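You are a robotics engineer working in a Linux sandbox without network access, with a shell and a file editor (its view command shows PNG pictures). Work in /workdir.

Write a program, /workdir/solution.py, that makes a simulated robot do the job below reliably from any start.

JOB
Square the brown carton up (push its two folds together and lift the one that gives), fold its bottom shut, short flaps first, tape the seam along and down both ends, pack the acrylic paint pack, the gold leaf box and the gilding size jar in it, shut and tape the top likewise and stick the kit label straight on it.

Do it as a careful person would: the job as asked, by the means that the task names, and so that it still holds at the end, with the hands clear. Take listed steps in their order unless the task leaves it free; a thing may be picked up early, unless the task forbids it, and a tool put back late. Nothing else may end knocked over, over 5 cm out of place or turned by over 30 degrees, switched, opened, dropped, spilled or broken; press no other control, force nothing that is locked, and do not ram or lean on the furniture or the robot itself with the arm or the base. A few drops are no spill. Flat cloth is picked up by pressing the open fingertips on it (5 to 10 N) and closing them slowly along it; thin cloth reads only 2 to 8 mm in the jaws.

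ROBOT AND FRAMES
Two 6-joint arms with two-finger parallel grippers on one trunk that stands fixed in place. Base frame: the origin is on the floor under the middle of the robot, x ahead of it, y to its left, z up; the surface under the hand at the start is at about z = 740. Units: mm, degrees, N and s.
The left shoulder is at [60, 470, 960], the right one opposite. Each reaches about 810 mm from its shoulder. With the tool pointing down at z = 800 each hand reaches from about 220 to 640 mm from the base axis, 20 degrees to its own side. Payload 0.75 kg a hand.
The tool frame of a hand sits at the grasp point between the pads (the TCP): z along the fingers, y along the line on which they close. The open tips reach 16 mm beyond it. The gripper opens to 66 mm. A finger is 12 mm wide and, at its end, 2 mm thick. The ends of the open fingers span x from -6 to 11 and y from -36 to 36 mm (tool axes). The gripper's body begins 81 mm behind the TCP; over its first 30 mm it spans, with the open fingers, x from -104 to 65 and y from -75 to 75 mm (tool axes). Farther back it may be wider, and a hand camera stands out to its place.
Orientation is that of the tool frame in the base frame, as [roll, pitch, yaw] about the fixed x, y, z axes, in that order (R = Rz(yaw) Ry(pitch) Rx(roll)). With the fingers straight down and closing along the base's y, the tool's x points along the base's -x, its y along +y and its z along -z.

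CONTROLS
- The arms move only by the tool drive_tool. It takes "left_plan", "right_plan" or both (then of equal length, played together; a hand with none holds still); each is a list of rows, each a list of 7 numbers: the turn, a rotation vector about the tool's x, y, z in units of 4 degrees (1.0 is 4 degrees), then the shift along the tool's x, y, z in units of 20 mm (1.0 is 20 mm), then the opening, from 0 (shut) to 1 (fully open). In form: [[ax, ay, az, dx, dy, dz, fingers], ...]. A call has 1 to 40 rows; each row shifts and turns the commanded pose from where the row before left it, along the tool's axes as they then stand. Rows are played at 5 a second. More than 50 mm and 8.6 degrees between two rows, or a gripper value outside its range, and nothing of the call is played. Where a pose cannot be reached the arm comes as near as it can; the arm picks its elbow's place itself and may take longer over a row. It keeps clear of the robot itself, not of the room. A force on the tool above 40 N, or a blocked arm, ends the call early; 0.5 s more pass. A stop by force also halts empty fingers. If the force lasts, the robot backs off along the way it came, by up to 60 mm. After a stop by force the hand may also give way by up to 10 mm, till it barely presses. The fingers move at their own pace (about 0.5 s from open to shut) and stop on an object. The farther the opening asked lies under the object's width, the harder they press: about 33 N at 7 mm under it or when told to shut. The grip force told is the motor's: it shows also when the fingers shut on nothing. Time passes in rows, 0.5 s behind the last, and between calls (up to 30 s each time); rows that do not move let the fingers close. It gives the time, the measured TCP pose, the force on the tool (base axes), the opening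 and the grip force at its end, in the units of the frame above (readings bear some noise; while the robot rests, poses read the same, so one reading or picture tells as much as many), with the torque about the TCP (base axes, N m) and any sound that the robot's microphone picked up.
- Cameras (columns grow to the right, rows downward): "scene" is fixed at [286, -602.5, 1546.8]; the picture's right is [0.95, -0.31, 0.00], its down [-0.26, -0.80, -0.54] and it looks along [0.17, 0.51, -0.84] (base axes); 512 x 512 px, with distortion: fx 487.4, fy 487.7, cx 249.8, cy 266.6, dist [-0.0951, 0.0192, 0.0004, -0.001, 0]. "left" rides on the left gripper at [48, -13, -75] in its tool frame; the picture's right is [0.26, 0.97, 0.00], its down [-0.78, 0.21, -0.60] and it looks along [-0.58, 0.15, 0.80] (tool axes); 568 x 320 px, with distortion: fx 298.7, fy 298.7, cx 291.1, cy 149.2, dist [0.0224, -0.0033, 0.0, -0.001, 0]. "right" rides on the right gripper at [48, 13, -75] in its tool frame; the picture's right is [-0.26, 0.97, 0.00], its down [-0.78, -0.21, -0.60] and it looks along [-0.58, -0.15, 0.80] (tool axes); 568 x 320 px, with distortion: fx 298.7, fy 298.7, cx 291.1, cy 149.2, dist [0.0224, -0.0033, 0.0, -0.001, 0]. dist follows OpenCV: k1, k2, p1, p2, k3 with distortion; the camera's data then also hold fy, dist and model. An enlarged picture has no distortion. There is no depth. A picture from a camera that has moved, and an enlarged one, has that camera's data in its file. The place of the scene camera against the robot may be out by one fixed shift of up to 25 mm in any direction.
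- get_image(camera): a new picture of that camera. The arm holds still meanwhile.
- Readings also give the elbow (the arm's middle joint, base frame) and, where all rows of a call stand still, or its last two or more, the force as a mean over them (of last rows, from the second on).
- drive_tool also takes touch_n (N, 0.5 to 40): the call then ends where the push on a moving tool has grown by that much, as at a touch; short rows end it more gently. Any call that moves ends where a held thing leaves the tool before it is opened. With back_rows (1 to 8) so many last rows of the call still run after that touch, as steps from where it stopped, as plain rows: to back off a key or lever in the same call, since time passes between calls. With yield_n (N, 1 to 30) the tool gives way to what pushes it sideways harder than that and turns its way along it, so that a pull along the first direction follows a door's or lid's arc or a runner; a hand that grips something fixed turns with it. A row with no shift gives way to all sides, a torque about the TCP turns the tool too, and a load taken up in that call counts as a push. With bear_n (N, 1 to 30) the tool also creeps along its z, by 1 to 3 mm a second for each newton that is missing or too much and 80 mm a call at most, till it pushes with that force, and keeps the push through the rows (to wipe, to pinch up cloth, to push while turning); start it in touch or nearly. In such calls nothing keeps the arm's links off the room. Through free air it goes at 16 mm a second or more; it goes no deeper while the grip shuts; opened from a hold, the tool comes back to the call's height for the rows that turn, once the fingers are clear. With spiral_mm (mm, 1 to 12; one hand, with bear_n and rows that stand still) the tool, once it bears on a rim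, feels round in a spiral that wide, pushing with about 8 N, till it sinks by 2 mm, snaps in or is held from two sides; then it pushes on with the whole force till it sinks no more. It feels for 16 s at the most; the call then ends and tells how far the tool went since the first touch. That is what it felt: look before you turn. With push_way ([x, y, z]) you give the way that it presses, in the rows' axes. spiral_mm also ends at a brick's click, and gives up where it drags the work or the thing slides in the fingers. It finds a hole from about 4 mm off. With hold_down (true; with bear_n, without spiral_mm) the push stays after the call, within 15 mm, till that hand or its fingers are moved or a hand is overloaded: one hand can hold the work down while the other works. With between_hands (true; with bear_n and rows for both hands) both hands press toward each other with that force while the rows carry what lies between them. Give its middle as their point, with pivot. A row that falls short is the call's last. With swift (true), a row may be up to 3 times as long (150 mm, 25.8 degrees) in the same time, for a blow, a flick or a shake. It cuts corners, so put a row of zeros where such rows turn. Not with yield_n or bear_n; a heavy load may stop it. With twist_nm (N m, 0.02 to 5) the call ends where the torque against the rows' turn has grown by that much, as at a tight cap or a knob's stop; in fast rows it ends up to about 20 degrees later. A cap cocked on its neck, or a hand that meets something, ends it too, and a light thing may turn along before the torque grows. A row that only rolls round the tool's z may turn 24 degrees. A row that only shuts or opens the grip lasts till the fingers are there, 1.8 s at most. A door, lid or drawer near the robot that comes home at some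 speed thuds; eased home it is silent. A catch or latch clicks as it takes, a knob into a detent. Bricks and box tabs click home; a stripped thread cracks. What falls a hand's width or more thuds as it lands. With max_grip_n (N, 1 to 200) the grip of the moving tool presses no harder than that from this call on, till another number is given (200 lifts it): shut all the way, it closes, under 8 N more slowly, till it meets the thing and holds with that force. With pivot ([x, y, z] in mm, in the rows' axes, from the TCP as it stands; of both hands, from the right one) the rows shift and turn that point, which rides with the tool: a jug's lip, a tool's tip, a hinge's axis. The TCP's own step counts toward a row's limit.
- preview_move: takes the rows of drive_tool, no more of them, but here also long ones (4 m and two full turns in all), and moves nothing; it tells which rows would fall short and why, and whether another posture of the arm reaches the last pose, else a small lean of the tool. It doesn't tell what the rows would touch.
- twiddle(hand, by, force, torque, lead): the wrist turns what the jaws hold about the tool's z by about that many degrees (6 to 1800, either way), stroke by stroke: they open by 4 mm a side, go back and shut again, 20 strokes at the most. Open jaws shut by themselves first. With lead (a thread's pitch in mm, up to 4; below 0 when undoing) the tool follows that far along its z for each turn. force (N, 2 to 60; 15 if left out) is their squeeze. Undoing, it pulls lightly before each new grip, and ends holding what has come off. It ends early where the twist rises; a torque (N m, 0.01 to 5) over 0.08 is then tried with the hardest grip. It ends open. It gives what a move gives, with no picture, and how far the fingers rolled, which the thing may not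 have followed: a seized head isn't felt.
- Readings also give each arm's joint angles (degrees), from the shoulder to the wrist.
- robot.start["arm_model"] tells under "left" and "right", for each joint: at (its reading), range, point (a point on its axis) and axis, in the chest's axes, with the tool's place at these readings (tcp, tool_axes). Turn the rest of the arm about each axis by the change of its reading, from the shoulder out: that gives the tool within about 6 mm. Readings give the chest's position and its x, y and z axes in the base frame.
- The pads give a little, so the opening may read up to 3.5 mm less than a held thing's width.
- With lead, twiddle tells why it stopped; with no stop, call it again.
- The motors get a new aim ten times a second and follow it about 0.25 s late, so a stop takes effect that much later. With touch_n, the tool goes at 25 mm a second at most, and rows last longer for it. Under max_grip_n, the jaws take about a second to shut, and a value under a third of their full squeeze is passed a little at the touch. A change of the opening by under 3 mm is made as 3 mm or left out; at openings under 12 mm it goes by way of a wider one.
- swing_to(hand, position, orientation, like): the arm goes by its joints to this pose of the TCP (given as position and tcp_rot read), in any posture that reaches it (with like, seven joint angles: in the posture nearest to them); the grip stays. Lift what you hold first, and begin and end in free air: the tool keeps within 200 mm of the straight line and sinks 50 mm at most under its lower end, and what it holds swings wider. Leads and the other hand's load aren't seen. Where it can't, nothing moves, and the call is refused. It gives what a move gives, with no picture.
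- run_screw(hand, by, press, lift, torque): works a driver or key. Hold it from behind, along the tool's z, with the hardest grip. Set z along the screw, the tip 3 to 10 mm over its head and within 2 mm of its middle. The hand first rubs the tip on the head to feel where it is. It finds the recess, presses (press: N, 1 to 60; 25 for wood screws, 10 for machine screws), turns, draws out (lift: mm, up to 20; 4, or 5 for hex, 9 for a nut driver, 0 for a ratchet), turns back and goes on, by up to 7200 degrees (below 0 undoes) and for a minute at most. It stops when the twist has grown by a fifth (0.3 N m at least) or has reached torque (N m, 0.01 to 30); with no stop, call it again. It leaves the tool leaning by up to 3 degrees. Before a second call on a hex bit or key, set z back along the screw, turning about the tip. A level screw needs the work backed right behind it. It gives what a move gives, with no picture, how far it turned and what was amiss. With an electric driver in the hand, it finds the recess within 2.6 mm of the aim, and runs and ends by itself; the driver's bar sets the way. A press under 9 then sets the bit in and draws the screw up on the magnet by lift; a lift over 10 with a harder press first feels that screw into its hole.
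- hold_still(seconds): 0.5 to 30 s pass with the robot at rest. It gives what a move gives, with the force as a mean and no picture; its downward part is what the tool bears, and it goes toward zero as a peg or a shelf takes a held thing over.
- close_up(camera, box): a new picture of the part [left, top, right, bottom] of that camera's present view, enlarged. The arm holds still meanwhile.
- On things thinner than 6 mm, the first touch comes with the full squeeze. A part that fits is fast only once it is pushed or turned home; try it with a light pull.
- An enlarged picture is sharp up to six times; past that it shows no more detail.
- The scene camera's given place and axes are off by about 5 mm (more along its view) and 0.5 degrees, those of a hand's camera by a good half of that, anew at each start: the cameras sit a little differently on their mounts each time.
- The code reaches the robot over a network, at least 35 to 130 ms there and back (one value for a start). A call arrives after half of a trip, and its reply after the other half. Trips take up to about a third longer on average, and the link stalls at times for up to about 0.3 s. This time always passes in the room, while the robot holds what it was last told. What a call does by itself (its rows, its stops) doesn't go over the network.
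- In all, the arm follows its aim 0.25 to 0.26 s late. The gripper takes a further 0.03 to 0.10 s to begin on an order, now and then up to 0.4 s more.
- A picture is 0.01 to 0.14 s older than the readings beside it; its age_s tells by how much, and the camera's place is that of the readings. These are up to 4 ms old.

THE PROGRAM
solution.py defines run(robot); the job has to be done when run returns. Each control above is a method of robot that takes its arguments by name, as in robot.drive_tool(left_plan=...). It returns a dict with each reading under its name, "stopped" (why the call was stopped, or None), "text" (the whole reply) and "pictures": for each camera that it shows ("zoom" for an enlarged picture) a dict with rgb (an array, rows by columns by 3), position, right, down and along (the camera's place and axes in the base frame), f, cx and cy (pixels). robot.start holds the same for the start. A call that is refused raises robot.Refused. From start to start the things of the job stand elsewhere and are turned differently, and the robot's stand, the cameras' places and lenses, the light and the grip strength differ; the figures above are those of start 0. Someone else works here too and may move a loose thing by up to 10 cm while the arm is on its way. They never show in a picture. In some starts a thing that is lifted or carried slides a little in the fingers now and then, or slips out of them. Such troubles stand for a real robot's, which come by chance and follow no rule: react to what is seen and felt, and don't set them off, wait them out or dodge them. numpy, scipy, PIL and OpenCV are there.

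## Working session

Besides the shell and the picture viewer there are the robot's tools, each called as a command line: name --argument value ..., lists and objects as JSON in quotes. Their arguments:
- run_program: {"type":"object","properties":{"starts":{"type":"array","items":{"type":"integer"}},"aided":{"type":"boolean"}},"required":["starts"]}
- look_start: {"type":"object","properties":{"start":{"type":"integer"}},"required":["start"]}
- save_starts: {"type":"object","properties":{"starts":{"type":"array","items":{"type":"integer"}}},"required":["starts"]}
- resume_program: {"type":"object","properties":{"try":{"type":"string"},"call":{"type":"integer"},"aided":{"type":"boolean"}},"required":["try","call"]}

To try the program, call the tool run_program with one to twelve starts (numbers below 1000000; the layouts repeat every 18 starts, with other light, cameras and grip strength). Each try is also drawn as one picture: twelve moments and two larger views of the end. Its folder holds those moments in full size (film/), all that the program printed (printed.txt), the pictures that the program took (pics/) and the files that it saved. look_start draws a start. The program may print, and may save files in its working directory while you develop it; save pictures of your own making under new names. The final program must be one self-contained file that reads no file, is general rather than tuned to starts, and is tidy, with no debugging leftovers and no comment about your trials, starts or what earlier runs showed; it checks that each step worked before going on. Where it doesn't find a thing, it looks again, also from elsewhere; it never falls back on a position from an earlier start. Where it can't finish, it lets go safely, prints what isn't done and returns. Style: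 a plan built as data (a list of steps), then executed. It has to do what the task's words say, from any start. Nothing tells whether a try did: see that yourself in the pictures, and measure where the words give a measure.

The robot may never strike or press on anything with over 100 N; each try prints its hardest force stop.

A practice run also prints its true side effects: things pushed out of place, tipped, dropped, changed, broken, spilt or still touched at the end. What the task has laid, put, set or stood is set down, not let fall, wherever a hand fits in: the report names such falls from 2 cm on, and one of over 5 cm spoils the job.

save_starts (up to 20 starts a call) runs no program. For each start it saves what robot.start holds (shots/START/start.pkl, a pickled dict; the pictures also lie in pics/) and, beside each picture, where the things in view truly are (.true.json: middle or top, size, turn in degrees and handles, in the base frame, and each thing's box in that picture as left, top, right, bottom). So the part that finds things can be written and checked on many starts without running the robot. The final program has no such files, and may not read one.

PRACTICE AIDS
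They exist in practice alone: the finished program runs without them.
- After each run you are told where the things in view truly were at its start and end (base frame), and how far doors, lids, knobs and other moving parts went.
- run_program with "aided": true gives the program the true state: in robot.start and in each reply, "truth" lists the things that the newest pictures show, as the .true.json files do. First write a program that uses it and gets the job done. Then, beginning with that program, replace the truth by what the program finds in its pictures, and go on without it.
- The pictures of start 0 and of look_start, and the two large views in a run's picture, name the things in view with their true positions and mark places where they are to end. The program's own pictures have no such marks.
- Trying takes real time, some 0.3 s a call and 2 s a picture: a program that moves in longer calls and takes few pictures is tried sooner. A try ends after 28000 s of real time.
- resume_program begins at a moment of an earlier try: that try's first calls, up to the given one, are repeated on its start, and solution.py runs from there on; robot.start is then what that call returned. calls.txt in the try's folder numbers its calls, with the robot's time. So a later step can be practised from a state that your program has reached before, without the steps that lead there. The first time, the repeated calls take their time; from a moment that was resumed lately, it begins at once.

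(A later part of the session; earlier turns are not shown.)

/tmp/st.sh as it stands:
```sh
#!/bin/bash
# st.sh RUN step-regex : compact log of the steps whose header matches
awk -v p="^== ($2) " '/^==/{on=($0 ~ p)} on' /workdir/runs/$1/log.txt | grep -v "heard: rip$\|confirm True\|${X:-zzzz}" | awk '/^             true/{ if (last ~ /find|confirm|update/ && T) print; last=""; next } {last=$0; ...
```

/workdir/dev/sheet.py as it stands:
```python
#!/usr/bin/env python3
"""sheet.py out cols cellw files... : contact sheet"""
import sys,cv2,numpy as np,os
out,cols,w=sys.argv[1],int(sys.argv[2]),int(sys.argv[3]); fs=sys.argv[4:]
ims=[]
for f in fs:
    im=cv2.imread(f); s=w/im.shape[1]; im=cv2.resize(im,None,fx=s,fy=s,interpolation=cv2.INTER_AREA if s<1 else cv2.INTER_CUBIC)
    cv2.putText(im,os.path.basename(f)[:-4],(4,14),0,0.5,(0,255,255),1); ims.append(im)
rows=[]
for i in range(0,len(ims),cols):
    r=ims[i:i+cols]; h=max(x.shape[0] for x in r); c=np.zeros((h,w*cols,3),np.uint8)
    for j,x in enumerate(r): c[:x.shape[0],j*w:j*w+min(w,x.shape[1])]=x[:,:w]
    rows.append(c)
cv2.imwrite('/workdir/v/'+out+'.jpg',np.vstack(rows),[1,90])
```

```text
truly, at the start (base frame, mm): acrylic paint pack middle [425.0, 234.0, 754.0], turned 60.0 degrees; brown carton inside top [492.0, -138.0, 818.0], turned -95.0 degrees; gold leaf box middle [480.0, 83.0, 756.0], turned 150.0 degrees; gilding size jar middle [600.0, 207.0, 760.0], turned 169.0 degrees; kit label middle [646.0, 70.0, 815.0], turned -104.0 degrees; brown carton back bottom flap middle [434.0, -283.0, 751.0], turned to 0.0 degrees (shut 90.0, open 0.0); brown carton front bottom flap middle [448.0, -134.0, 742.0], turned to 0.0 degrees (shut 90.0, open 0.0); brown carton right bottom flap middle [435.0, -314.0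, 744.0], turned to -0.0 degrees (shut 90.0, open 0.0); brown carton left bottom flap middle [455.0, -104.0, 748.0], turned to 0.0 degrees (shut 90.0, open 0.0); brown carton back wall middle [522.0, -292.0, 751.0], turned to 178.0 degrees (shut 90.0, open 0.0); brown carton left wall middle [540.0, -112.0, 748.0], turned to 2.0 degrees (shut 90.0, open 0.0); brown carton right wall middle [520.0, -322.0, 744.0], turned to 2.0 degrees (shut 90.0, open 0.0); brown carton back top flap middle [611.0, -300.0, 751.0], turned to 0.0 degrees (shut 90.0, open 0.0); brown carton right top flap middle [604.0, -330.0, 744.0], turned to -0.0 degrees (shut 90.0, open 0.0); brown carton left top flap middle [624.0, -120.0, 748.0], turned to 0.0 degrees (shut 90.0, open 0.0); brown carton front top flap middle [625.0, -151.0, 742.0], turned to 0.0 degrees (shut 90.0, open 0.0)
truly, at the end (base frame, mm): brown carton middle [447.0, -108.0, 792.0], turned -58.0 degrees; kit label middle [361.0, -168.0, 845.0], turned -148.0 degrees; red tape gun middle [552.0, -509.0, 769.0], turned 35.0 degrees
truly, parts that move: brown carton back bottom flap turns from 90 (shut) to 0 (open) degrees: 0 at the start, 0 to 90.3 on the way, 90 at the end; brown carton front bottom flap turns from 90 (shut) to 0 (open) degrees: 0 at the start, -0.1 to 90.3 on the way, 90 at the end; brown carton right bottom flap turns from 90 (shut) to 0 (open) degrees: -0 at the start, -0 to 124.4 on the way, 89.7 at the end; brown carton left bottom flap turns from 90 (shut) to 0 (open) degrees: 0 at the start, 0 to 119.5 on the way, 89.7 at the end; brown carton back wall turns from 90 (shut) to 0 (open) degrees: 178 at the start, 48.7 to 178 on the way, 92.6 at the end; brown carton left wall turns from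 90 (shut) to 0 (open) degrees: 2 at the start, 2 to 131.3 on the way, 87.4 at the end; brown carton right wall turns from 90 (shut) to 0 (open) degrees: 2 at the start, 2 to 131.3 on the way, 87.4 at the end; brown carton back top flap turns from 90 (shut) to 0 (open) degrees: 0 at the start, -64.4 to 90.3 on the way, 90.2 at the end

start 110: the program ran to its end; ended at 1698 s after 837 calls; force stops 1, the hardest at 43 N; side effects: none; picture: runs/102_start110/film.png
truly, at the start (base frame, mm): acrylic paint pack middle [340.0, 203.0, 754.0], turned -18.0 degrees; brown carton inside top [320.0, -102.0, 818.0], turned -73.0 degrees; gold leaf box middle [315.0, 95.0, 756.0], turned 180.0 degrees; gilding size jar middle [337.0, 315.0, 760.0], turned -67.0 degrees; kit label middle [470.0, 132.0, 815.0], turned -104.0 degrees; label feeder middle [495.0, 126.0, 777.0], turned -104.0 degrees; brown carton left bottom flap middle [273.0, -85.0, 748.0], turned to 0.0 degrees (shut 90.0, open 0.0); brown carton left wall middle [355.0, -61.0, 748.0], turned to 2.0 degrees (shut 90.0, open 0.0); brown carton front bottom flap middle [278.0, -115.0, 742.0], turned to 0.0 degrees (shut 90.0, open 0.0); brown carton left top flap middle [436.0, -37.0, 748.0], turned to 0.0 degrees (shut 90.0, open 0.0); brown carton front top flap middle [448.0, -64.0, 742.0], turned to 0.0 degrees (shut 90.0, open 0.0); brown carton back bottom flap middle [321.0, -259.0, 751.0], turned to 0.0 degrees (shut 90.0, open 0.0); brown carton back wall middle [406.0, -233.0, 751.0], turned to 178.0 degrees (shut 90.0, open 0.0); brown carton right bottom flap middle [333.0, -286.0, 744.0], turned to -0.0 degrees (shut 90.0, open 0.0); brown carton right wall middle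 [415.0, -262.0, 744.0], turned to 2.0 degrees (shut 90.0, open 0.0); brown carton back top flap middle [491.0, -208.0, 751.0], turned to 0.0 degrees (shut 90.0, open 0.0)
truly, at the end (base frame, mm): brown carton middle [424.0, -105.0, 792.0], turned -58.0 degrees; kit label middle [470.0, 132.0, 815.0], turned -104.0 degrees; red tape gun middle [468.0, -432.0, 769.0], turned 28.0 degrees; brown carton right top flap middle [396.0, -207.0, 839.0], turned to 89.9 degrees (shut 90.0, open 0.0); brown carton right wall middle [417.0, -239.0, 792.0], turned to 87.5 degrees (shut 90.0, open 0.0); brown carton left top flap middle [325.0, -89.0, 839.0], turned to 89.9 degrees (shut 90.0, open 0.0); brown carton back top flap middle [329.0, -171.0, 843.0], turned to 90.2 degrees (shut 90.0, open 0.0); brown carton front top flap middle [392.0, -125.0, 843.0], turned to 90.3 degrees (shut 90.0, open 0.0); brown carton left wall middle [304.0, -58.0, 792.0], turned to 87.5 degrees (shut 90.0, open 0.0); brown carton back wall middle [297.0, -192.0, 792.0], turned to 92.5 degrees (shut 90.0, open 0.0)
truly, parts that move: brown carton left bottom flap turns from 90 (shut) to 0 (open) degrees: 0 at the start, 0 to 119.4 on the way, 89.7 at the end; brown carton left wall turns from 90 (shut) to 0 (open) degrees: 2 at the start, 2 to 132.9 on the way, 87.5 at the end; brown carton front bottom flap turns from 90 (shut) to 0 (open) degrees: 0 at the start, -0.8 to 90.3 on the way, 89.9 at the end; brown carton left top flap turns from 90 (shut) to 0 (open) degrees: 0 at the start, -57.5 to 111.9 on the way, 89.9 at the end; brown carton front top flap turns from 90 (shut) to 0 (open) degrees: 0 at the start, -63.1 to 90.3 on the way, 90.3 at the end; brown carton back bottom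 flap turns from 90 (shut) to 0 (open) degrees: 0 at the start, 0 to 90.3 on the way, 90 at the end; brown carton back wall turns from 90 (shut) to 0 (open) degrees: 178 at the start, 47.1 to 178 on the way, 92.5 at the end; brown carton right bottom flap turns from 90 (shut) to 0 (open) degrees: -0 at the start, -0 to 124.8 on the way, 89.7 at the end
Setback at 'draw it over for taping': a move was stopped: stopped in row 25 (left hand): the force on the tool passed its limit at 43 N (the readings are from after the stop); the commanded pose is now the measured one
Setback at 'draw it over for taping': the jaws have missed a flap
Setback at 'tape the top': it has not worked
Setback at 'draw it over for taping': no room or reach to shut and tape the carton
Setback at 'draw it over for taping': no room or reach to shut and tape the carton
Setback at 'draw it over for taping': no room or reach to shut and tape the carton
Setback at 'draw it over for taping': no room or reach to shut and tape the carton

start 111: the program ran to its end; ended at 1803 s after 939 calls; force stops 0; side effects: none; picture: runs/102_start111/film.png
truly, at the start (base frame, mm): brown carton middle [368.0, -118.0, 742.0], turned -62.0 degrees; acrylic paint pack middle [390.0, 236.0, 754.0], turned -79.0 degrees; brown carton inside top [329.0, -139.0, 818.0], turned -62.0 degrees; gold leaf box middle [362.0, 87.0, 756.0], turned -61.0 degrees; gilding size jar middle [454.0, 45.0, 760.0], turned 97.0 degrees; kit label middle [533.0, 109.0, 815.0], turned -88.0 degrees; brown carton left top flap middle [428.0, -51.0, 748.0], turned to 0.0 degrees (shut 90.0, open 0.0); brown carton left wall middle [354.0, -92.0, 748.0], turned to 2.0 degrees (shut 90.0, open 0.0); label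 feeder middle [559.0, 110.0, 777.0], turned -88.0 degrees; brown carton front top flap middle [446.0, -76.0, 742.0], turned to 0.0 degrees (shut 90.0, open 0.0); brown carton left bottom flap middle [279.0, -132.0, 748.0], turned to 0.0 degrees (shut 90.0, open 0.0); brown carton front bottom flap middle [290.0, -160.0, 742.0], turned to 0.0 degrees (shut 90.0, open 0.0); brown carton back bottom flap middle [361.0, -292.0, 751.0], turned to 0.0 degrees (shut 90.0, open 0.0); brown carton back wall middle [439.0, -250.0, 751.0], turned to 178.0 degrees (shut 90.0, open 0.0); brown carton right bottom flap middle [379.0, -317.0, 744.0], turned to -0.0 degrees (shut 90.0, open 0.0); brown carton back top flap middle [517.0, -208.0, 751.0], turned to 0.0 degrees (shut 90.0, open 0.0)
truly, at the end (base frame, mm): brown carton middle [422.0, -109.0, 792.0], turned -57.0 degrees; kit label middle [330.0, -168.0, 845.0], turned -148.0 degrees; brown carton right top flap middle [395.0, -211.0, 839.0], turned to 89.9 degrees (shut 90.0, open 0.0); red tape gun middle [442.0, -474.0, 769.0], turned -13.0 degrees; brown carton right wall middle [417.0, -243.0, 792.0], turned to 87.5 degrees (shut 90.0, open 0.0); brown carton back top flap middle [328.0, -176.0, 843.0], turned to 90.2 degrees (shut 90.0, open 0.0); brown carton front top flap middle [390.0, -129.0, 843.0], turned to 90.2 degrees (shut 90.0, open 0.0); brown carton back wall middle [296.0, -197.0, 792.0], turned to 92.5 degrees (shut 90.0, open 0.0); brown carton left top flap middle [323.0, -94.0, 839.0], turned to 89.9 degrees (shut 90.0, open 0.0)
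truly, parts that move: brown carton left top flap turns from 90 (shut) to 0 (open) degrees: 0 at the start, -62.9 to 115.1 on the way, 89.9 at the end; brown carton left wall turns from 90 (shut) to 0 (open) degrees: 2 at the start, 2 to 133 on the way, 87.5 at the end; brown carton front top flap turns from 90 (shut) to 0 (open) degrees: 0 at the start, -62.6 to 90.3 on the way, 90.2 at the end; brown carton left bottom flap turns from 90 (shut) to 0 (open) degrees: 0 at the start, 0 to 124.9 on the way, 89.7 at the end; brown carton front bottom flap turns from 90 (shut) to 0 (open) degrees: 0 at the start, -1.8 to 90.3 on the way, 90 at the end; brown carton back bottom flap turns from 90 (shut) to 0 (open) degrees: 0 at the start, 0 to 90.3 on the way, 90 at the end; brown carton back wall turns from 90 (shut) to 0 (open) degrees: 178 at the start, 47 to 178 on the way, 92.5 at the end; brown carton right bottom flap turns from 90 (shut) to 0 (open) degrees: -0 at the start, -0 to 125.7 on the way, 89.7 at the end
Setback at 'tape the bottom': a move was stopped: stopped in row 7 (right hand): the held thing left the tool; the commanded pose is now the measured one

start 112: the program ran to its end; ended at 1594 s after 813 calls; force stops 0; side effects: none; picture: runs/102_start112/film.png
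truly, at the start (base frame, mm): brown carton middle [474.0, -163.0, 742.0], turned -94.0 degrees; acrylic paint pack middle [449.0, 241.0, 754.0], turned -100.0 degrees; brown carton inside top [429.0, -160.0, 818.0], turned -94.0 degrees; gold leaf box middle [330.0, 33.0, 756.0], turned 97.0 degrees; gilding size jar middle [418.0, 95.0, 760.0], turned 103.0 degrees; kit label middle [555.0, 90.0, 815.0], turned -90.0 degrees; brown carton left bottom flap middle [391.0, -127.0, 748.0], turned to 0.0 degrees (shut 90.0, open 0.0); brown carton front bottom flap middle [385.0, -157.0, 742.0], turned to 0.0 degrees (shut 90.0, open 0.0); brown carton left wall middle [476.0, -133.0, 748.0], turned to 2.0 degrees (shut 90.0, open 0.0); brown carton back bottom flap middle [375.0, -306.0, 751.0], turned to 0.0 degrees (shut 90.0, open 0.0); brown carton right bottom flap middle [377.0, -337.0, 744.0], turned to -0.0 degrees (shut 90.0, open 0.0); brown carton back wall middle [464.0, -312.0, 751.0], turned to 178.0 degrees (shut 90.0, open 0.0); brown carton left top flap middle [561.0, -138.0, 748.0], turned to 0.0 degrees (shut 90.0, open 0.0); brown carton right wall middle [462.0, -343.0, 744.0], turned to 2.0 degrees (shut 90.0, open 0.0); brown carton front top flap middle [563.0, -169.0, 742.0], turned to 0.0 degrees (shut 90.0, open 0.0); label feeder middle [581.0, 90.0, 777.0], turned -90.0 degrees
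truly, at the end (base frame, mm): brown carton middle [422.0, -114.0, 792.0], turned -60.0 degrees; kit label middle [333.0, -170.0, 845.0], turned -150.0 degrees; red tape gun middle [482.0, -512.0, 769.0], turned 11.0 degrees
truly, parts that move: brown carton left bottom flap turns from 90 (shut) to 0 (open) degrees: 0 at the start, 0 to 114.3 on the way, 89.7 at the end; brown carton front bottom flap turns from 90 (shut) to 0 (open) degrees: 0 at the start, -0.1 to 90.3 on the way, 90 at the end; brown carton left wall turns from 90 (shut) to 0 (open) degrees: 2 at the start, 2 to 132.2 on the way, 87.4 at the end; brown carton back bottom flap turns from 90 (shut) to 0 (open) degrees: 0 at the start, 0 to 90.3 on the way, 90 at the end; brown carton right bottom flap turns from 90 (shut) to 0 (open) degrees: -0 at the start, -0 to 125.3 on the way, 89.7 at the end; brown carton back wall turns from 90 (shut) to 0 (open) degrees: 178 at the start, 47.8 to 178 on the way, 92.6 at the end; brown carton left top flap turns from 90 (shut) to 0 (open) degrees: 0 at the start, -59.2 to 117.4 on the way, 89.9 at the end; brown carton right wall turns from 90 (shut) to 0 (open) degrees: 2 at the start, 2 to 132.2 on the way, 87.4 at the end

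start 113: the program ran to its end; ended at 1718 s after 840 calls; force stops 0; side effects: none; picture: runs/102_start113/film.png
truly, at the start (base frame, mm): brown carton middle [427.0, -45.0, 742.0], turned -103.0 degrees; acrylic paint pack middle [480.0, 208.0, 754.0], turned 167.0 degrees; brown carton inside top [384.0, -35.0, 818.0], turned -103.0 degrees; gold leaf box middle [347.0, 184.0, 756.0], turned 24.0 degrees; gilding size jar middle [326.0, 301.0, 760.0], turned 150.0 degrees; kit label middle [601.0, 156.0, 815.0], turned -96.0 degrees; brown carton front bottom flap middle [341.0, -25.0, 742.0], turned to 0.0 degrees (shut 90.0, open 0.0); brown carton left bottom flap middle [352.0, 4.0, 748.0], turned to 0.0 degrees (shut 90.0, open 0.0); brown carton back bottom flap middle [306.0, -171.0, 751.0], turned to 0.0 degrees (shut 90.0, open 0.0); brown carton right bottom flap middle [303.0, -201.0, 744.0], turned to -0.0 degrees (shut 90.0, open 0.0); brown carton left wall middle [434.0, -16.0, 748.0], turned to 2.0 degrees (shut 90.0, open 0.0); brown carton back wall middle [393.0, -191.0, 751.0], turned to 178.0 degrees (shut 90.0, open 0.0); brown carton right wall middle [386.0, -220.0, 744.0], turned to 2.0 degrees (shut 90.0, open 0.0); brown carton left top flap middle [517.0, -35.0, 748.0], turned to 0.0 degrees (shut 90.0, open 0.0); brown carton front top flap middle [514.0, -65.0, 742.0], turned to 0.0 degrees (shut 90.0, open 0.0); brown carton back top flap middle [479.0, -211.0, 751.0], turned to 0.0 degrees (shut 90.0, open 0.0)
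truly, at the end (base frame, mm): brown carton middle [433.0, -117.0, 792.0], turned -58.0 degrees; kit label middle [343.0, -176.0, 845.0], turned -148.0 degrees; brown carton right top flap middle [404.0, -219.0, 839.0], turned to 89.9 degrees (shut 90.0, open 0.0); brown carton back top flap middle [338.0, -183.0, 843.0], turned to 90.2 degrees (shut 90.0, open 0.0); brown carton right wall middle [425.0, -251.0, 792.0], turned to 87.4 degrees (shut 90.0, open 0.0); red tape gun middle [531.0, -394.0, 769.0], turned 27.0 degrees; brown carton front top flap middle [400.0, -137.0, 843.0], turned to 90.2 degrees (shut 90.0, open 0.0); brown carton back wall middle [305.0, -203.0, 792.0], turned to 92.6 degrees (shut 90.0, open 0.0); brown carton left top flap middle [334.0, -101.0, 839.0], turned to 89.9 degrees (shut 90.0, open 0.0)
truly, parts that move: brown carton front bottom flap turns from 90 (shut) to 0 (open) degrees: 0 at the start, -0.7 to 90.3 on the way, 90 at the end; brown carton left bottom flap turns from 90 (shut) to 0 (open) degrees: 0 at the start, 0 to 121 on the way, 89.7 at the end; brown carton back bottom flap turns from 90 (shut) to 0 (open) degrees: 0 at the start, -1.4 to 90.3 on the way, 90 at the end; brown carton right bottom flap turns from 90 (shut) to 0 (open) degrees: -0 at the start, -0 to 126.6 on the way, 89.7 at the end; brown carton left wall turns from 90 (shut) to 0 (open) degrees: 2 at the start, 2 to 131.8 on the way, 87.4 at the end; brown carton back wall turns from 90 (shut) to 0 (open) degrees: 178 at the start, 48.2 to 178 on the way, 92.6 at the end; brown carton right wall turns from 90 (shut) to 0 (open) degrees: 2 at the start, 2 to 131.8 on the way, 87.4 at the end; brown carton left top flap turns from 90 (shut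) to 0 (open) degrees: 0 at the start, -62.5 to 121.1 on the way, 89.9 at the end
Setback at 'push its folds together and lift the one that gives': the fold does not give

start 115: the program ran to its end; ended at 1705 s after 896 calls; force stops 0; side effects: none; picture: runs/102_start115/film.png
truly, at the start (base frame, mm): brown carton middle [522.0, -16.0, 742.0], turned -97.0 degrees; acrylic paint pack middle [398.0, 305.0, 754.0], turned -95.0 degrees; brown carton inside top [478.0, -11.0, 818.0], turned -97.0 degrees; gold leaf box middle [350.0, 167.0, 756.0], turned -64.0 degrees; gilding size jar middle [547.0, 320.0, 760.0], turned -120.0 degrees; kit label middle [585.0, 182.0, 815.0], turned -67.0 degrees; brown carton front bottom flap middle [434.0, -5.0, 742.0], turned to 0.0 degrees (shut 90.0, open 0.0); brown carton back bottom flap middle [415.0, -154.0, 751.0], turned to 0.0 degrees (shut 90.0, open 0.0); brown carton left bottom flap middle [441.0, 24.0, 748.0], turned to 0.0 degrees (shut 90.0, open 0.0); brown carton back wall middle [503.0, -165.0, 751.0], turned to 178.0 degrees (shut 90.0, open 0.0); brown carton left wall middle [526.0, 14.0, 748.0], turned to 2.0 degrees (shut 90.0, open 0.0); label feeder middle [609.0, 193.0, 777.0], turned -67.0 degrees; brown carton left top flap middle [610.0, 3.0, 748.0], turned to 0.0 degrees (shut 90.0, open 0.0); brown carton front top flap middle [610.0, -27.0, 742.0], turned to 0.0 degrees (shut 90.0, open 0.0); brown carton back top flap middle [591.0, -176.0, 751.0], turned to 0.0 degrees (shut 90.0, open 0.0); red tape gun middle [497.0, -381.0, 769.0], turned -1.0 degrees
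truly, at the end (base frame, mm): brown carton middle [430.0, -108.0, 792.0], turned -60.0 degrees; kit label middle [339.0, -167.0, 845.0], turned -150.0 degrees
truly, parts that move: brown carton front bottom flap turns from 90 (shut) to 0 (open) degrees: 0 at the start, 0 to 90.3 on the way, 90 at the end; brown carton back bottom flap turns from 90 (shut) to 0 (open) degrees: 0 at the start, -0.6 to 90.3 on the way, 90 at the end; brown carton left bottom flap turns from 90 (shut) to 0 (open) degrees: 0 at the start, 0 to 115 on the way, 89.7 at the end; brown carton back wall turns from 90 (shut) to 0 (open) degrees: 178 at the start, 48.6 to 178 on the way, 92.6 at the end; brown carton left wall turns from 90 (shut) to 0 (open) degrees: 2 at the start, 2 to 131.4 on the way, 87.4 at the end; brown carton left top flap turns from 90 (shut) to 0 (open) degrees: 0 at the start, -60.9 to 119.7 on the way, 89.9 at the end; brown carton front top flap turns from 90 (shut) to 0 (open) degrees: 0 at the start, -62.9 to 90.3 on the way, 90.2 at the end; brown carton back top flap turns from 90 (shut) to 0 (open) degrees: 0 at the start, -63.4 to 90.3 on the way, 90.2 at the end
Setback at 'tape the bottom': a move was stopped: stopped in row 6 (right hand): the held thing left the tool; the commanded pose is now the measured one
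```

```bash
cd /workdir; awk '{print $3}' /tmp/mem.log | sort -n | tail -1; W=170 T=1 /tmp/st.sh 102_start101 '1' | grep -A2 "take\|move" | head -8; W=170 T=1 /tmp/st.sh 102_start104 '7|8' | head -40; grep -h "^end" runs/102*/log.txt
```

```text
3022
 130 take l [425 -137 758] e[-0.5 -3 4.1] r0.7 F[-3 2 12] w0.0 | r [515 -402 758] e[3.4 0.8 3.8] r0.8 F[-9 0 16] w0.0
 131 move l [298 -26 749] e[3.9 5.4 -5] r1.3 F[5 -6 -4] w0.0 | r [321 -315 756] e[5.5 -3.2 1.6] r1.1 F[8 0 2] w0.0
 136 find None [416/436 d0.4 n1 p3] ly [443.4 -286.2 746.1] x [-86.6 -50 0] z [-50 86.6 0] sh 2 fl [0 0]
 true ly [443.6 -285.2 746.3] x [-86.7 -49.8 -0.1] z [-49.8 86.7 0] sh 2 fl [0 0]
--
!! Not done: take the hands clear
end 176 {'left': 9.3, 'right': 26.3} real 2344
== 7 tape the bottom (call 282, t 618)
 298 lift r [494 -631 854] e[-1.2 0.1 -4.8] r0.7 F[1 0 -10] w21.8
 307 seat r [363 -290 1063] e[1.8 -1.1 -3.7] r0.6 F[-6 -5 -7] w21.8
 308 round r [486 -277 1047] e[0.8 -1.5 -3.5] r0.9 F[-8 -4 -7] w21.8
 312 update None [70/98 d1.9 n6 p2] up [365.7 -125.8 866.5] az 126.7 tilt 0 sh 87 fl [90 90 90 90] [1 -0 0 -2]
 true up [366 -126.6 871] az 124.7 tilt 3 sh 87 fl [90 90 89 90] [0 -1 -3 0]
 314 in_hand [126/178 p3] [-0.5 -0.1 -0.1 -0.9 1.2 -0] nominal [-145 4 -36] seen [-143 8 -35] true slant -85 roller [-145 5 -35]
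 heard: rip, rip, rip, rip
 319 start r [394 -137 1106] e[2.2 -2.8 2.7] r0.3 F[-2 -7 0] w21.8
 320 away l [331 -84 975] e[-2.2 -0.5 -1.3] r0.6 F[0 0 -6] w61.2
 327 press l [377 -43 926] e[0.3 0.2 0.3] r0.7 F[-3 2 14] w0.0
 327 update None [111/117 d1.2 n1 p2] up [364.8 -125.4 866.5] az 123.4 tilt 0 sh 87 fl [90 90 90 90] [1 -0 0 -1]
 true up [364.7 -123.6 866.2] az 123.8 tilt 0 sh 87 fl [90 90 90 90] [3 -1 0 0]
 329 in_hand [74/112 p3] [2.1 -0.2 -0.4 0.8 0.3 -0] nominal [-5 -8 14] seen [-8 -5 13] true slant -95 roller [-6 -13 13]
 heard: rip, rip, rip
 heard: rip, rip
 heard: snap
 335 finish r [280 30 1059] e[-0.8 -0.4 0] r1.6 F[-1 17 0] w22.0
 swing right [25.2 0.7 98.4 -58 0.7 -110.1] [-29.2 16.5 126.3 -78.4 -20 -123.1]
!! Setback at 'tape the bottom': swing_to was refused: it found no way there; nothing moved
 gun true slant 112 roller [-296 -265 395]
 true up [365.5 -128.5 866.3] az 124.0 tilt 0 sh 88 fl [90 90 90 90] [2 0 0 0]
 342 away r [559 -251 1204] e[64 379.4 315.4] r40.0 F[2 1 -10] w21.8
 swing right [24.3 1 98.6 -2.1 0.8 -166.8] [-29.2 16.5 126.3 -78.4 -20 -123.1]
 345 away r [559 -251 1202] e[64.2 380.1 313.1] r39.9 F[2 2 -9] w21.8
 swing right [24.4 0.9 98.6 -2.2 0.8 -166.6] [-29.2 16.5 126.3 -78.4 -20 -123.1]
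 348 away r [560 -252 1204] e[65 378.9 315.2] r40.1 F[1 2 -9] w21.8
 swing right [24.3 0.8 98.8 -2 0.6 -166.8] [-29.2 16.5 126.3 -78.4 -20 -123.1]
 351 away l [393 4 971] e[-0.6 2.1 -0.8] r0.3 F[11 -9 -2] w11.9
 351 find None [116/120 d1.0 n1 p2] up [365.7 -127.9 866.5] az 123.7 tilt 0 sh 88 fl [90 90 90 90] [1 -0 1 -0]
 true up [365.1 -126.8 866.2] az 124.5 tilt 0 sh 88 fl [90 90 90 90] [2 0 0 0]
== 8 have the tape gun back in its place (call 422, t 894)
!! Setback at 'have the tape gun back in its place': it has not worked
 gun true slant 191 roller [-276 -115 -225]
 true up [372.5 -141.7 866.3] az 124.1 tilt 0 sh 88 fl [90 90 90 90] [0 -1 0 2]
 424 away r [500 -349 1057] e[-0.3 -1.1 2.8] r0.3 F[-12 -3 -5] w65.5
 433 away r [452 -628 824] e[-0.9 1.9 -1.2] r0.3 F[5 -2 -7] w12.2
 434 away l [267 14 1044] e[-1.1 1.7 -1.2] r0.2 F[-1 0 -6] w66.1
 434 find raised [31/101 d5.2 n6 p3] tape gun [526.5 -613.4] -1 err [87.6 -339.9] -27.5
== 8 have the tape gun back in its place (call 483, t 1023)
end 176 {'left': 9.3, 'right': 26.3} real 2344
end 819 {'left': 33.3, 'right': 33.6} real 2493
end 727 {'left': 33.5, 'right': 33.9} real 2232
end 895 {'left': 23.0, 'right': 22.7} real 2496
end 752 {'left': 30.2, 'right': 29.6} real 2431
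end 939 {'left': 33.6, 'right': 33.8} real 2650
end 813 {'left': 33.9, 'right': 33.7} real 2398
end 840 {'left': 31.8, 'right': 31.7} real 2478
end 896 {'left': 28.5, 'right': 28.7} real 2595
end 1007 {'left': 33.6, 'right': 33.8} real 2680
```

```bash
cd /workdir/runs/102_start101; python ../../dev/sheet.py a 2 760 $(ls look*confirm.jpg | tail -1) $(ls look*find.jpg | sed -n 4p) $(ls snap* | head -1) film/*05* 2>&1 | tail -1; ls film
```

```text
00_0s.png
01_30s.png
02_56s.png
03_80s.png
04_105s.png
05_140s.png
06_184s.png
07_241s.png
08_285s.png
09_336s.png
10_440s.png
11_513s.png
```

View /workdir/runs/102_start101/film.png

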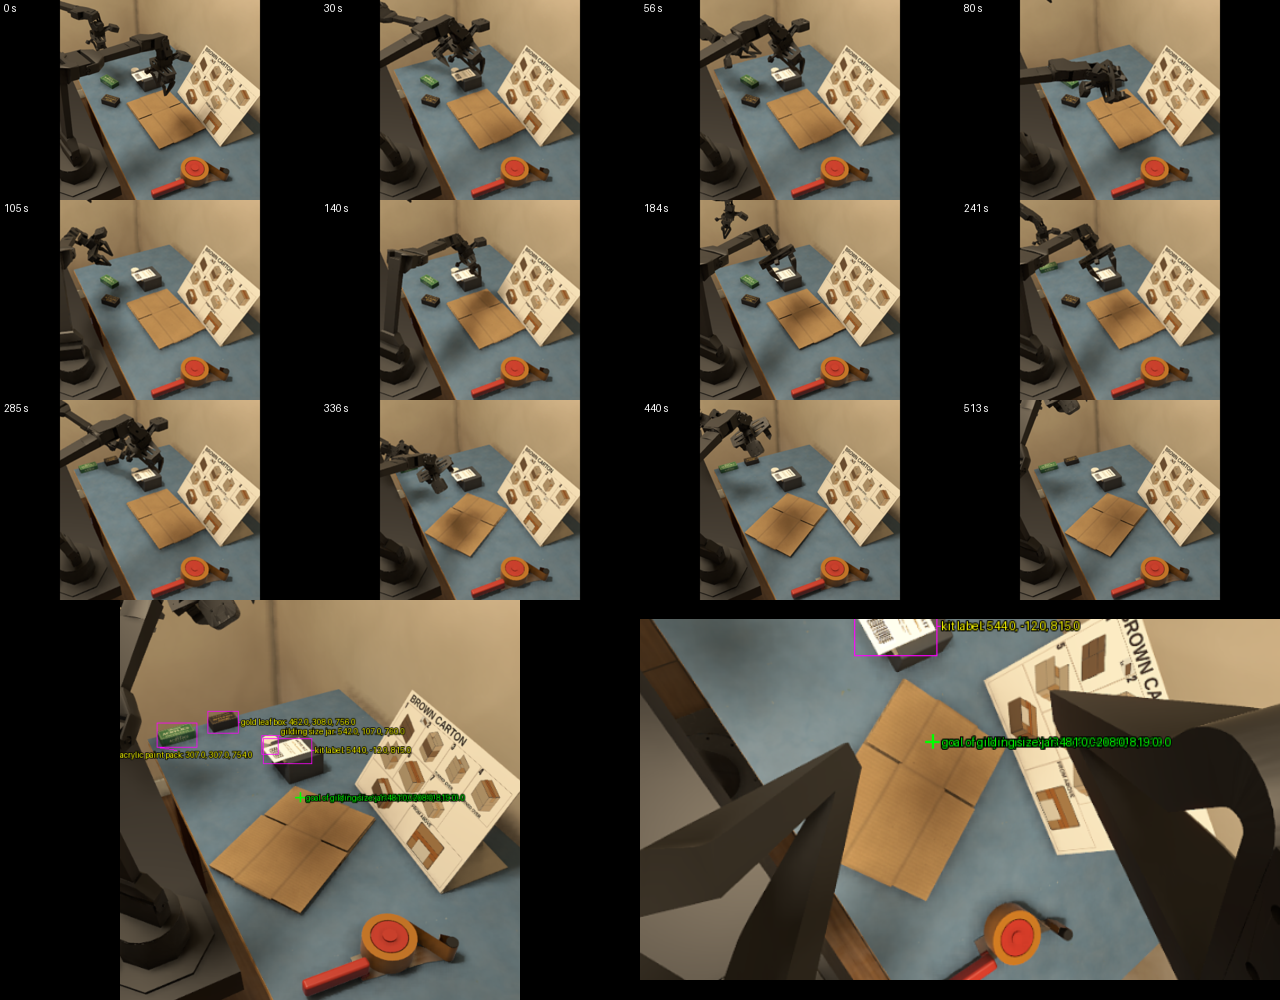

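```bash
cd /workdir; cp -r src dev/src_v7; wc -l src/*.py; cat src/s6_main.py
```

```text
    66 src/dev_common.py
   169 src/dev_log.py
    65 src/dry.py
    54 src/off.py
   196 src/s1_geom.py
   487 src/s2_arm.py
   269 src/s3_world.py
   329 src/s4_1pic.py
   303 src/s4_2eyes.py
  1127 src/s5_steps.py
   154 src/s6_main.py
  3219 total
# ---------------------------------------------------------------------------- checks

def seen_carton(job):
    job.eyes.find(job.scene.carton)
    return job.scene.carton


def is_squared(carton):
    return abs(carton.shear - 90) < 13


def lies_ready(job):
    carton = seen_carton(job)
    return is_squared(carton) or erecting_move(job, carton).spare > 0


def is_open(job):
    return seen_carton(job).shear >= GAPING


def is_square(job):
    return is_squared(seen_carton(job))


def is_set(job, standing, work):
    carton = seen_carton(job)
    return carton.stands == standing and work(job, carton).spare > 0


def stands_for_sealing(job):
    return is_set(job, True, sealing_move)


def is_turned(job):
    return is_set(job, False, standing_move) or job.scene.carton.stands_on_bottom


def is_top_up(job):
    return is_set(job, True, packing_move) and job.scene.carton.stands_on_bottom


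def flaps_within(job, walls, least, most):
    angles = seen_carton(job).flaps[0, list(walls)]
    return least < angles.min() and angles.max() < most


def is_shut(job):
    """Whether all flaps are down; a hand that holds them has to bear on both sides of the seam."""
    if not flaps_within(job, range(4), 70, 100):
        return False
    _, across, up = place(invert(top_of(job.scene.carton)), origin(job.left.pose))
    return job.left.is_free or (abs(across) < 19 and 0 < up < 20)


def is_taped(job):
    seen_carton(job)
    return not job.holds_flaps and all(tape_shows(job, arm) for arm in job.rig.arms) and is_shut(job)


def gun_is_back(job):
    return job.held is None and job.scene.gun.name not in job.homes


def is_packed(job, index):
    seen_carton(job)
    item = job.scene.items[index]
    return item.slot is not None and item_shows(job, item)


def is_labelled(job):
    seen_carton(job)
    skew = label_skew(job)
    return skew is not None and abs(skew) < 10


def hands_are_clear(job):
    return all(gaps(arm.body(), job.scene.boxes()) > 20 for arm in job.rig.arms)


# ---------------------------------------------------------------------------- the plan

class Step(NamedTuple):
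    name: str
    do: Callable
    check: Callable
    anchor: bool = False    # after a setback, the work goes on from the last anchor


def sealing(end):
    return [Step(f"fold the short {end} flaps", fold_short_flaps,
                 partial(flaps_within, walls=(LEFT, RIGHT), least=55, most=100)),
            Step(f"fold the long {end} flaps", fold_long_flaps, is_shut),
            Step(f"tape the {end}", tape_seam, is_taped),
            Step("have the tape gun back in its place", return_gun, gun_is_back, anchor=True)]


def spreading(kind, walls):
    return Step(f"spread the {kind} flaps", partial(spread_flaps, walls=walls),
                partial(flaps_within, walls=walls, least=-90, most=-12))


PLAN = [
    Step("find the things", lambda job: job.eyes.survey(), lambda job: not job.scene.unseen, anchor=True),
    Step("lay the flat carton ready", lay_carton_ready, lies_ready, anchor=True),
    Step("push its folds together and lift the one that gives", open_carton, is_open),
    Step("square the carton up", square_carton, is_square),
    Step("stand it bottom up", partial(set_carton, standing=True, places=sealing_places, work=sealing_move),
         stands_for_sealing, anchor=True),
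    *sealing("bottom"),
    Step("lay it on its side", partial(set_carton, standing=False, places=turning_places, work=standing_move),
         is_turned, anchor=True),
    Step("stand it top up", partial(set_carton, standing=True, places=packing_places, work=packing_move),
         is_top_up),
    spreading("long", (NEAR, FAR)),
    spreading("short", (LEFT, RIGHT)),
    *(Step(f"pack the {item.name}", partial(pack_item, index=index), partial(is_packed, index=index))
      for index, item in enumerate(Scene().items)),
    Step("draw it over for taping", tow_to_sealing, stands_for_sealing, anchor=True),
    *sealing("top"),
    Step("make room for the label", make_room_for_label, partial(is_set, standing=True, work=label_move),
         anchor=True),
    Step("stick the label on", stick_label, is_labelled),
    Step("take the hands clear", clear_hands, hands_are_clear, anchor=True),
]
MOST_RETRIES = 5


def work_through(job, plan):
    """Carry out the steps, going back after setbacks; returns those that are not done."""
    index, begun, retries = 0, 0, [0] * len(plan)
    while index < len(plan):
        step, job.retries = plan[index], retries[index]
        try:
            if index >= begun or not step.check(job):
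                begun = max(begun, index + 1)
                step.do(job)
                require(step.check(job), "it has not worked")
            index += 1
        except (Trouble, ValueError) as trouble:
            print(f"Setback at '{step.name}': {trouble}")
            with suppress(Trouble, ValueError):
                job.let_go()
            retries[index] += 1
            if retries[index] > MOST_RETRIES:
                break
            while index and not plan[index].anchor:
                index -= 1
    return plan[index:]


def run(robot):
    job = Job(robot)
    for step in work_through(job, PLAN):
        print("Not done:", step.name)
```

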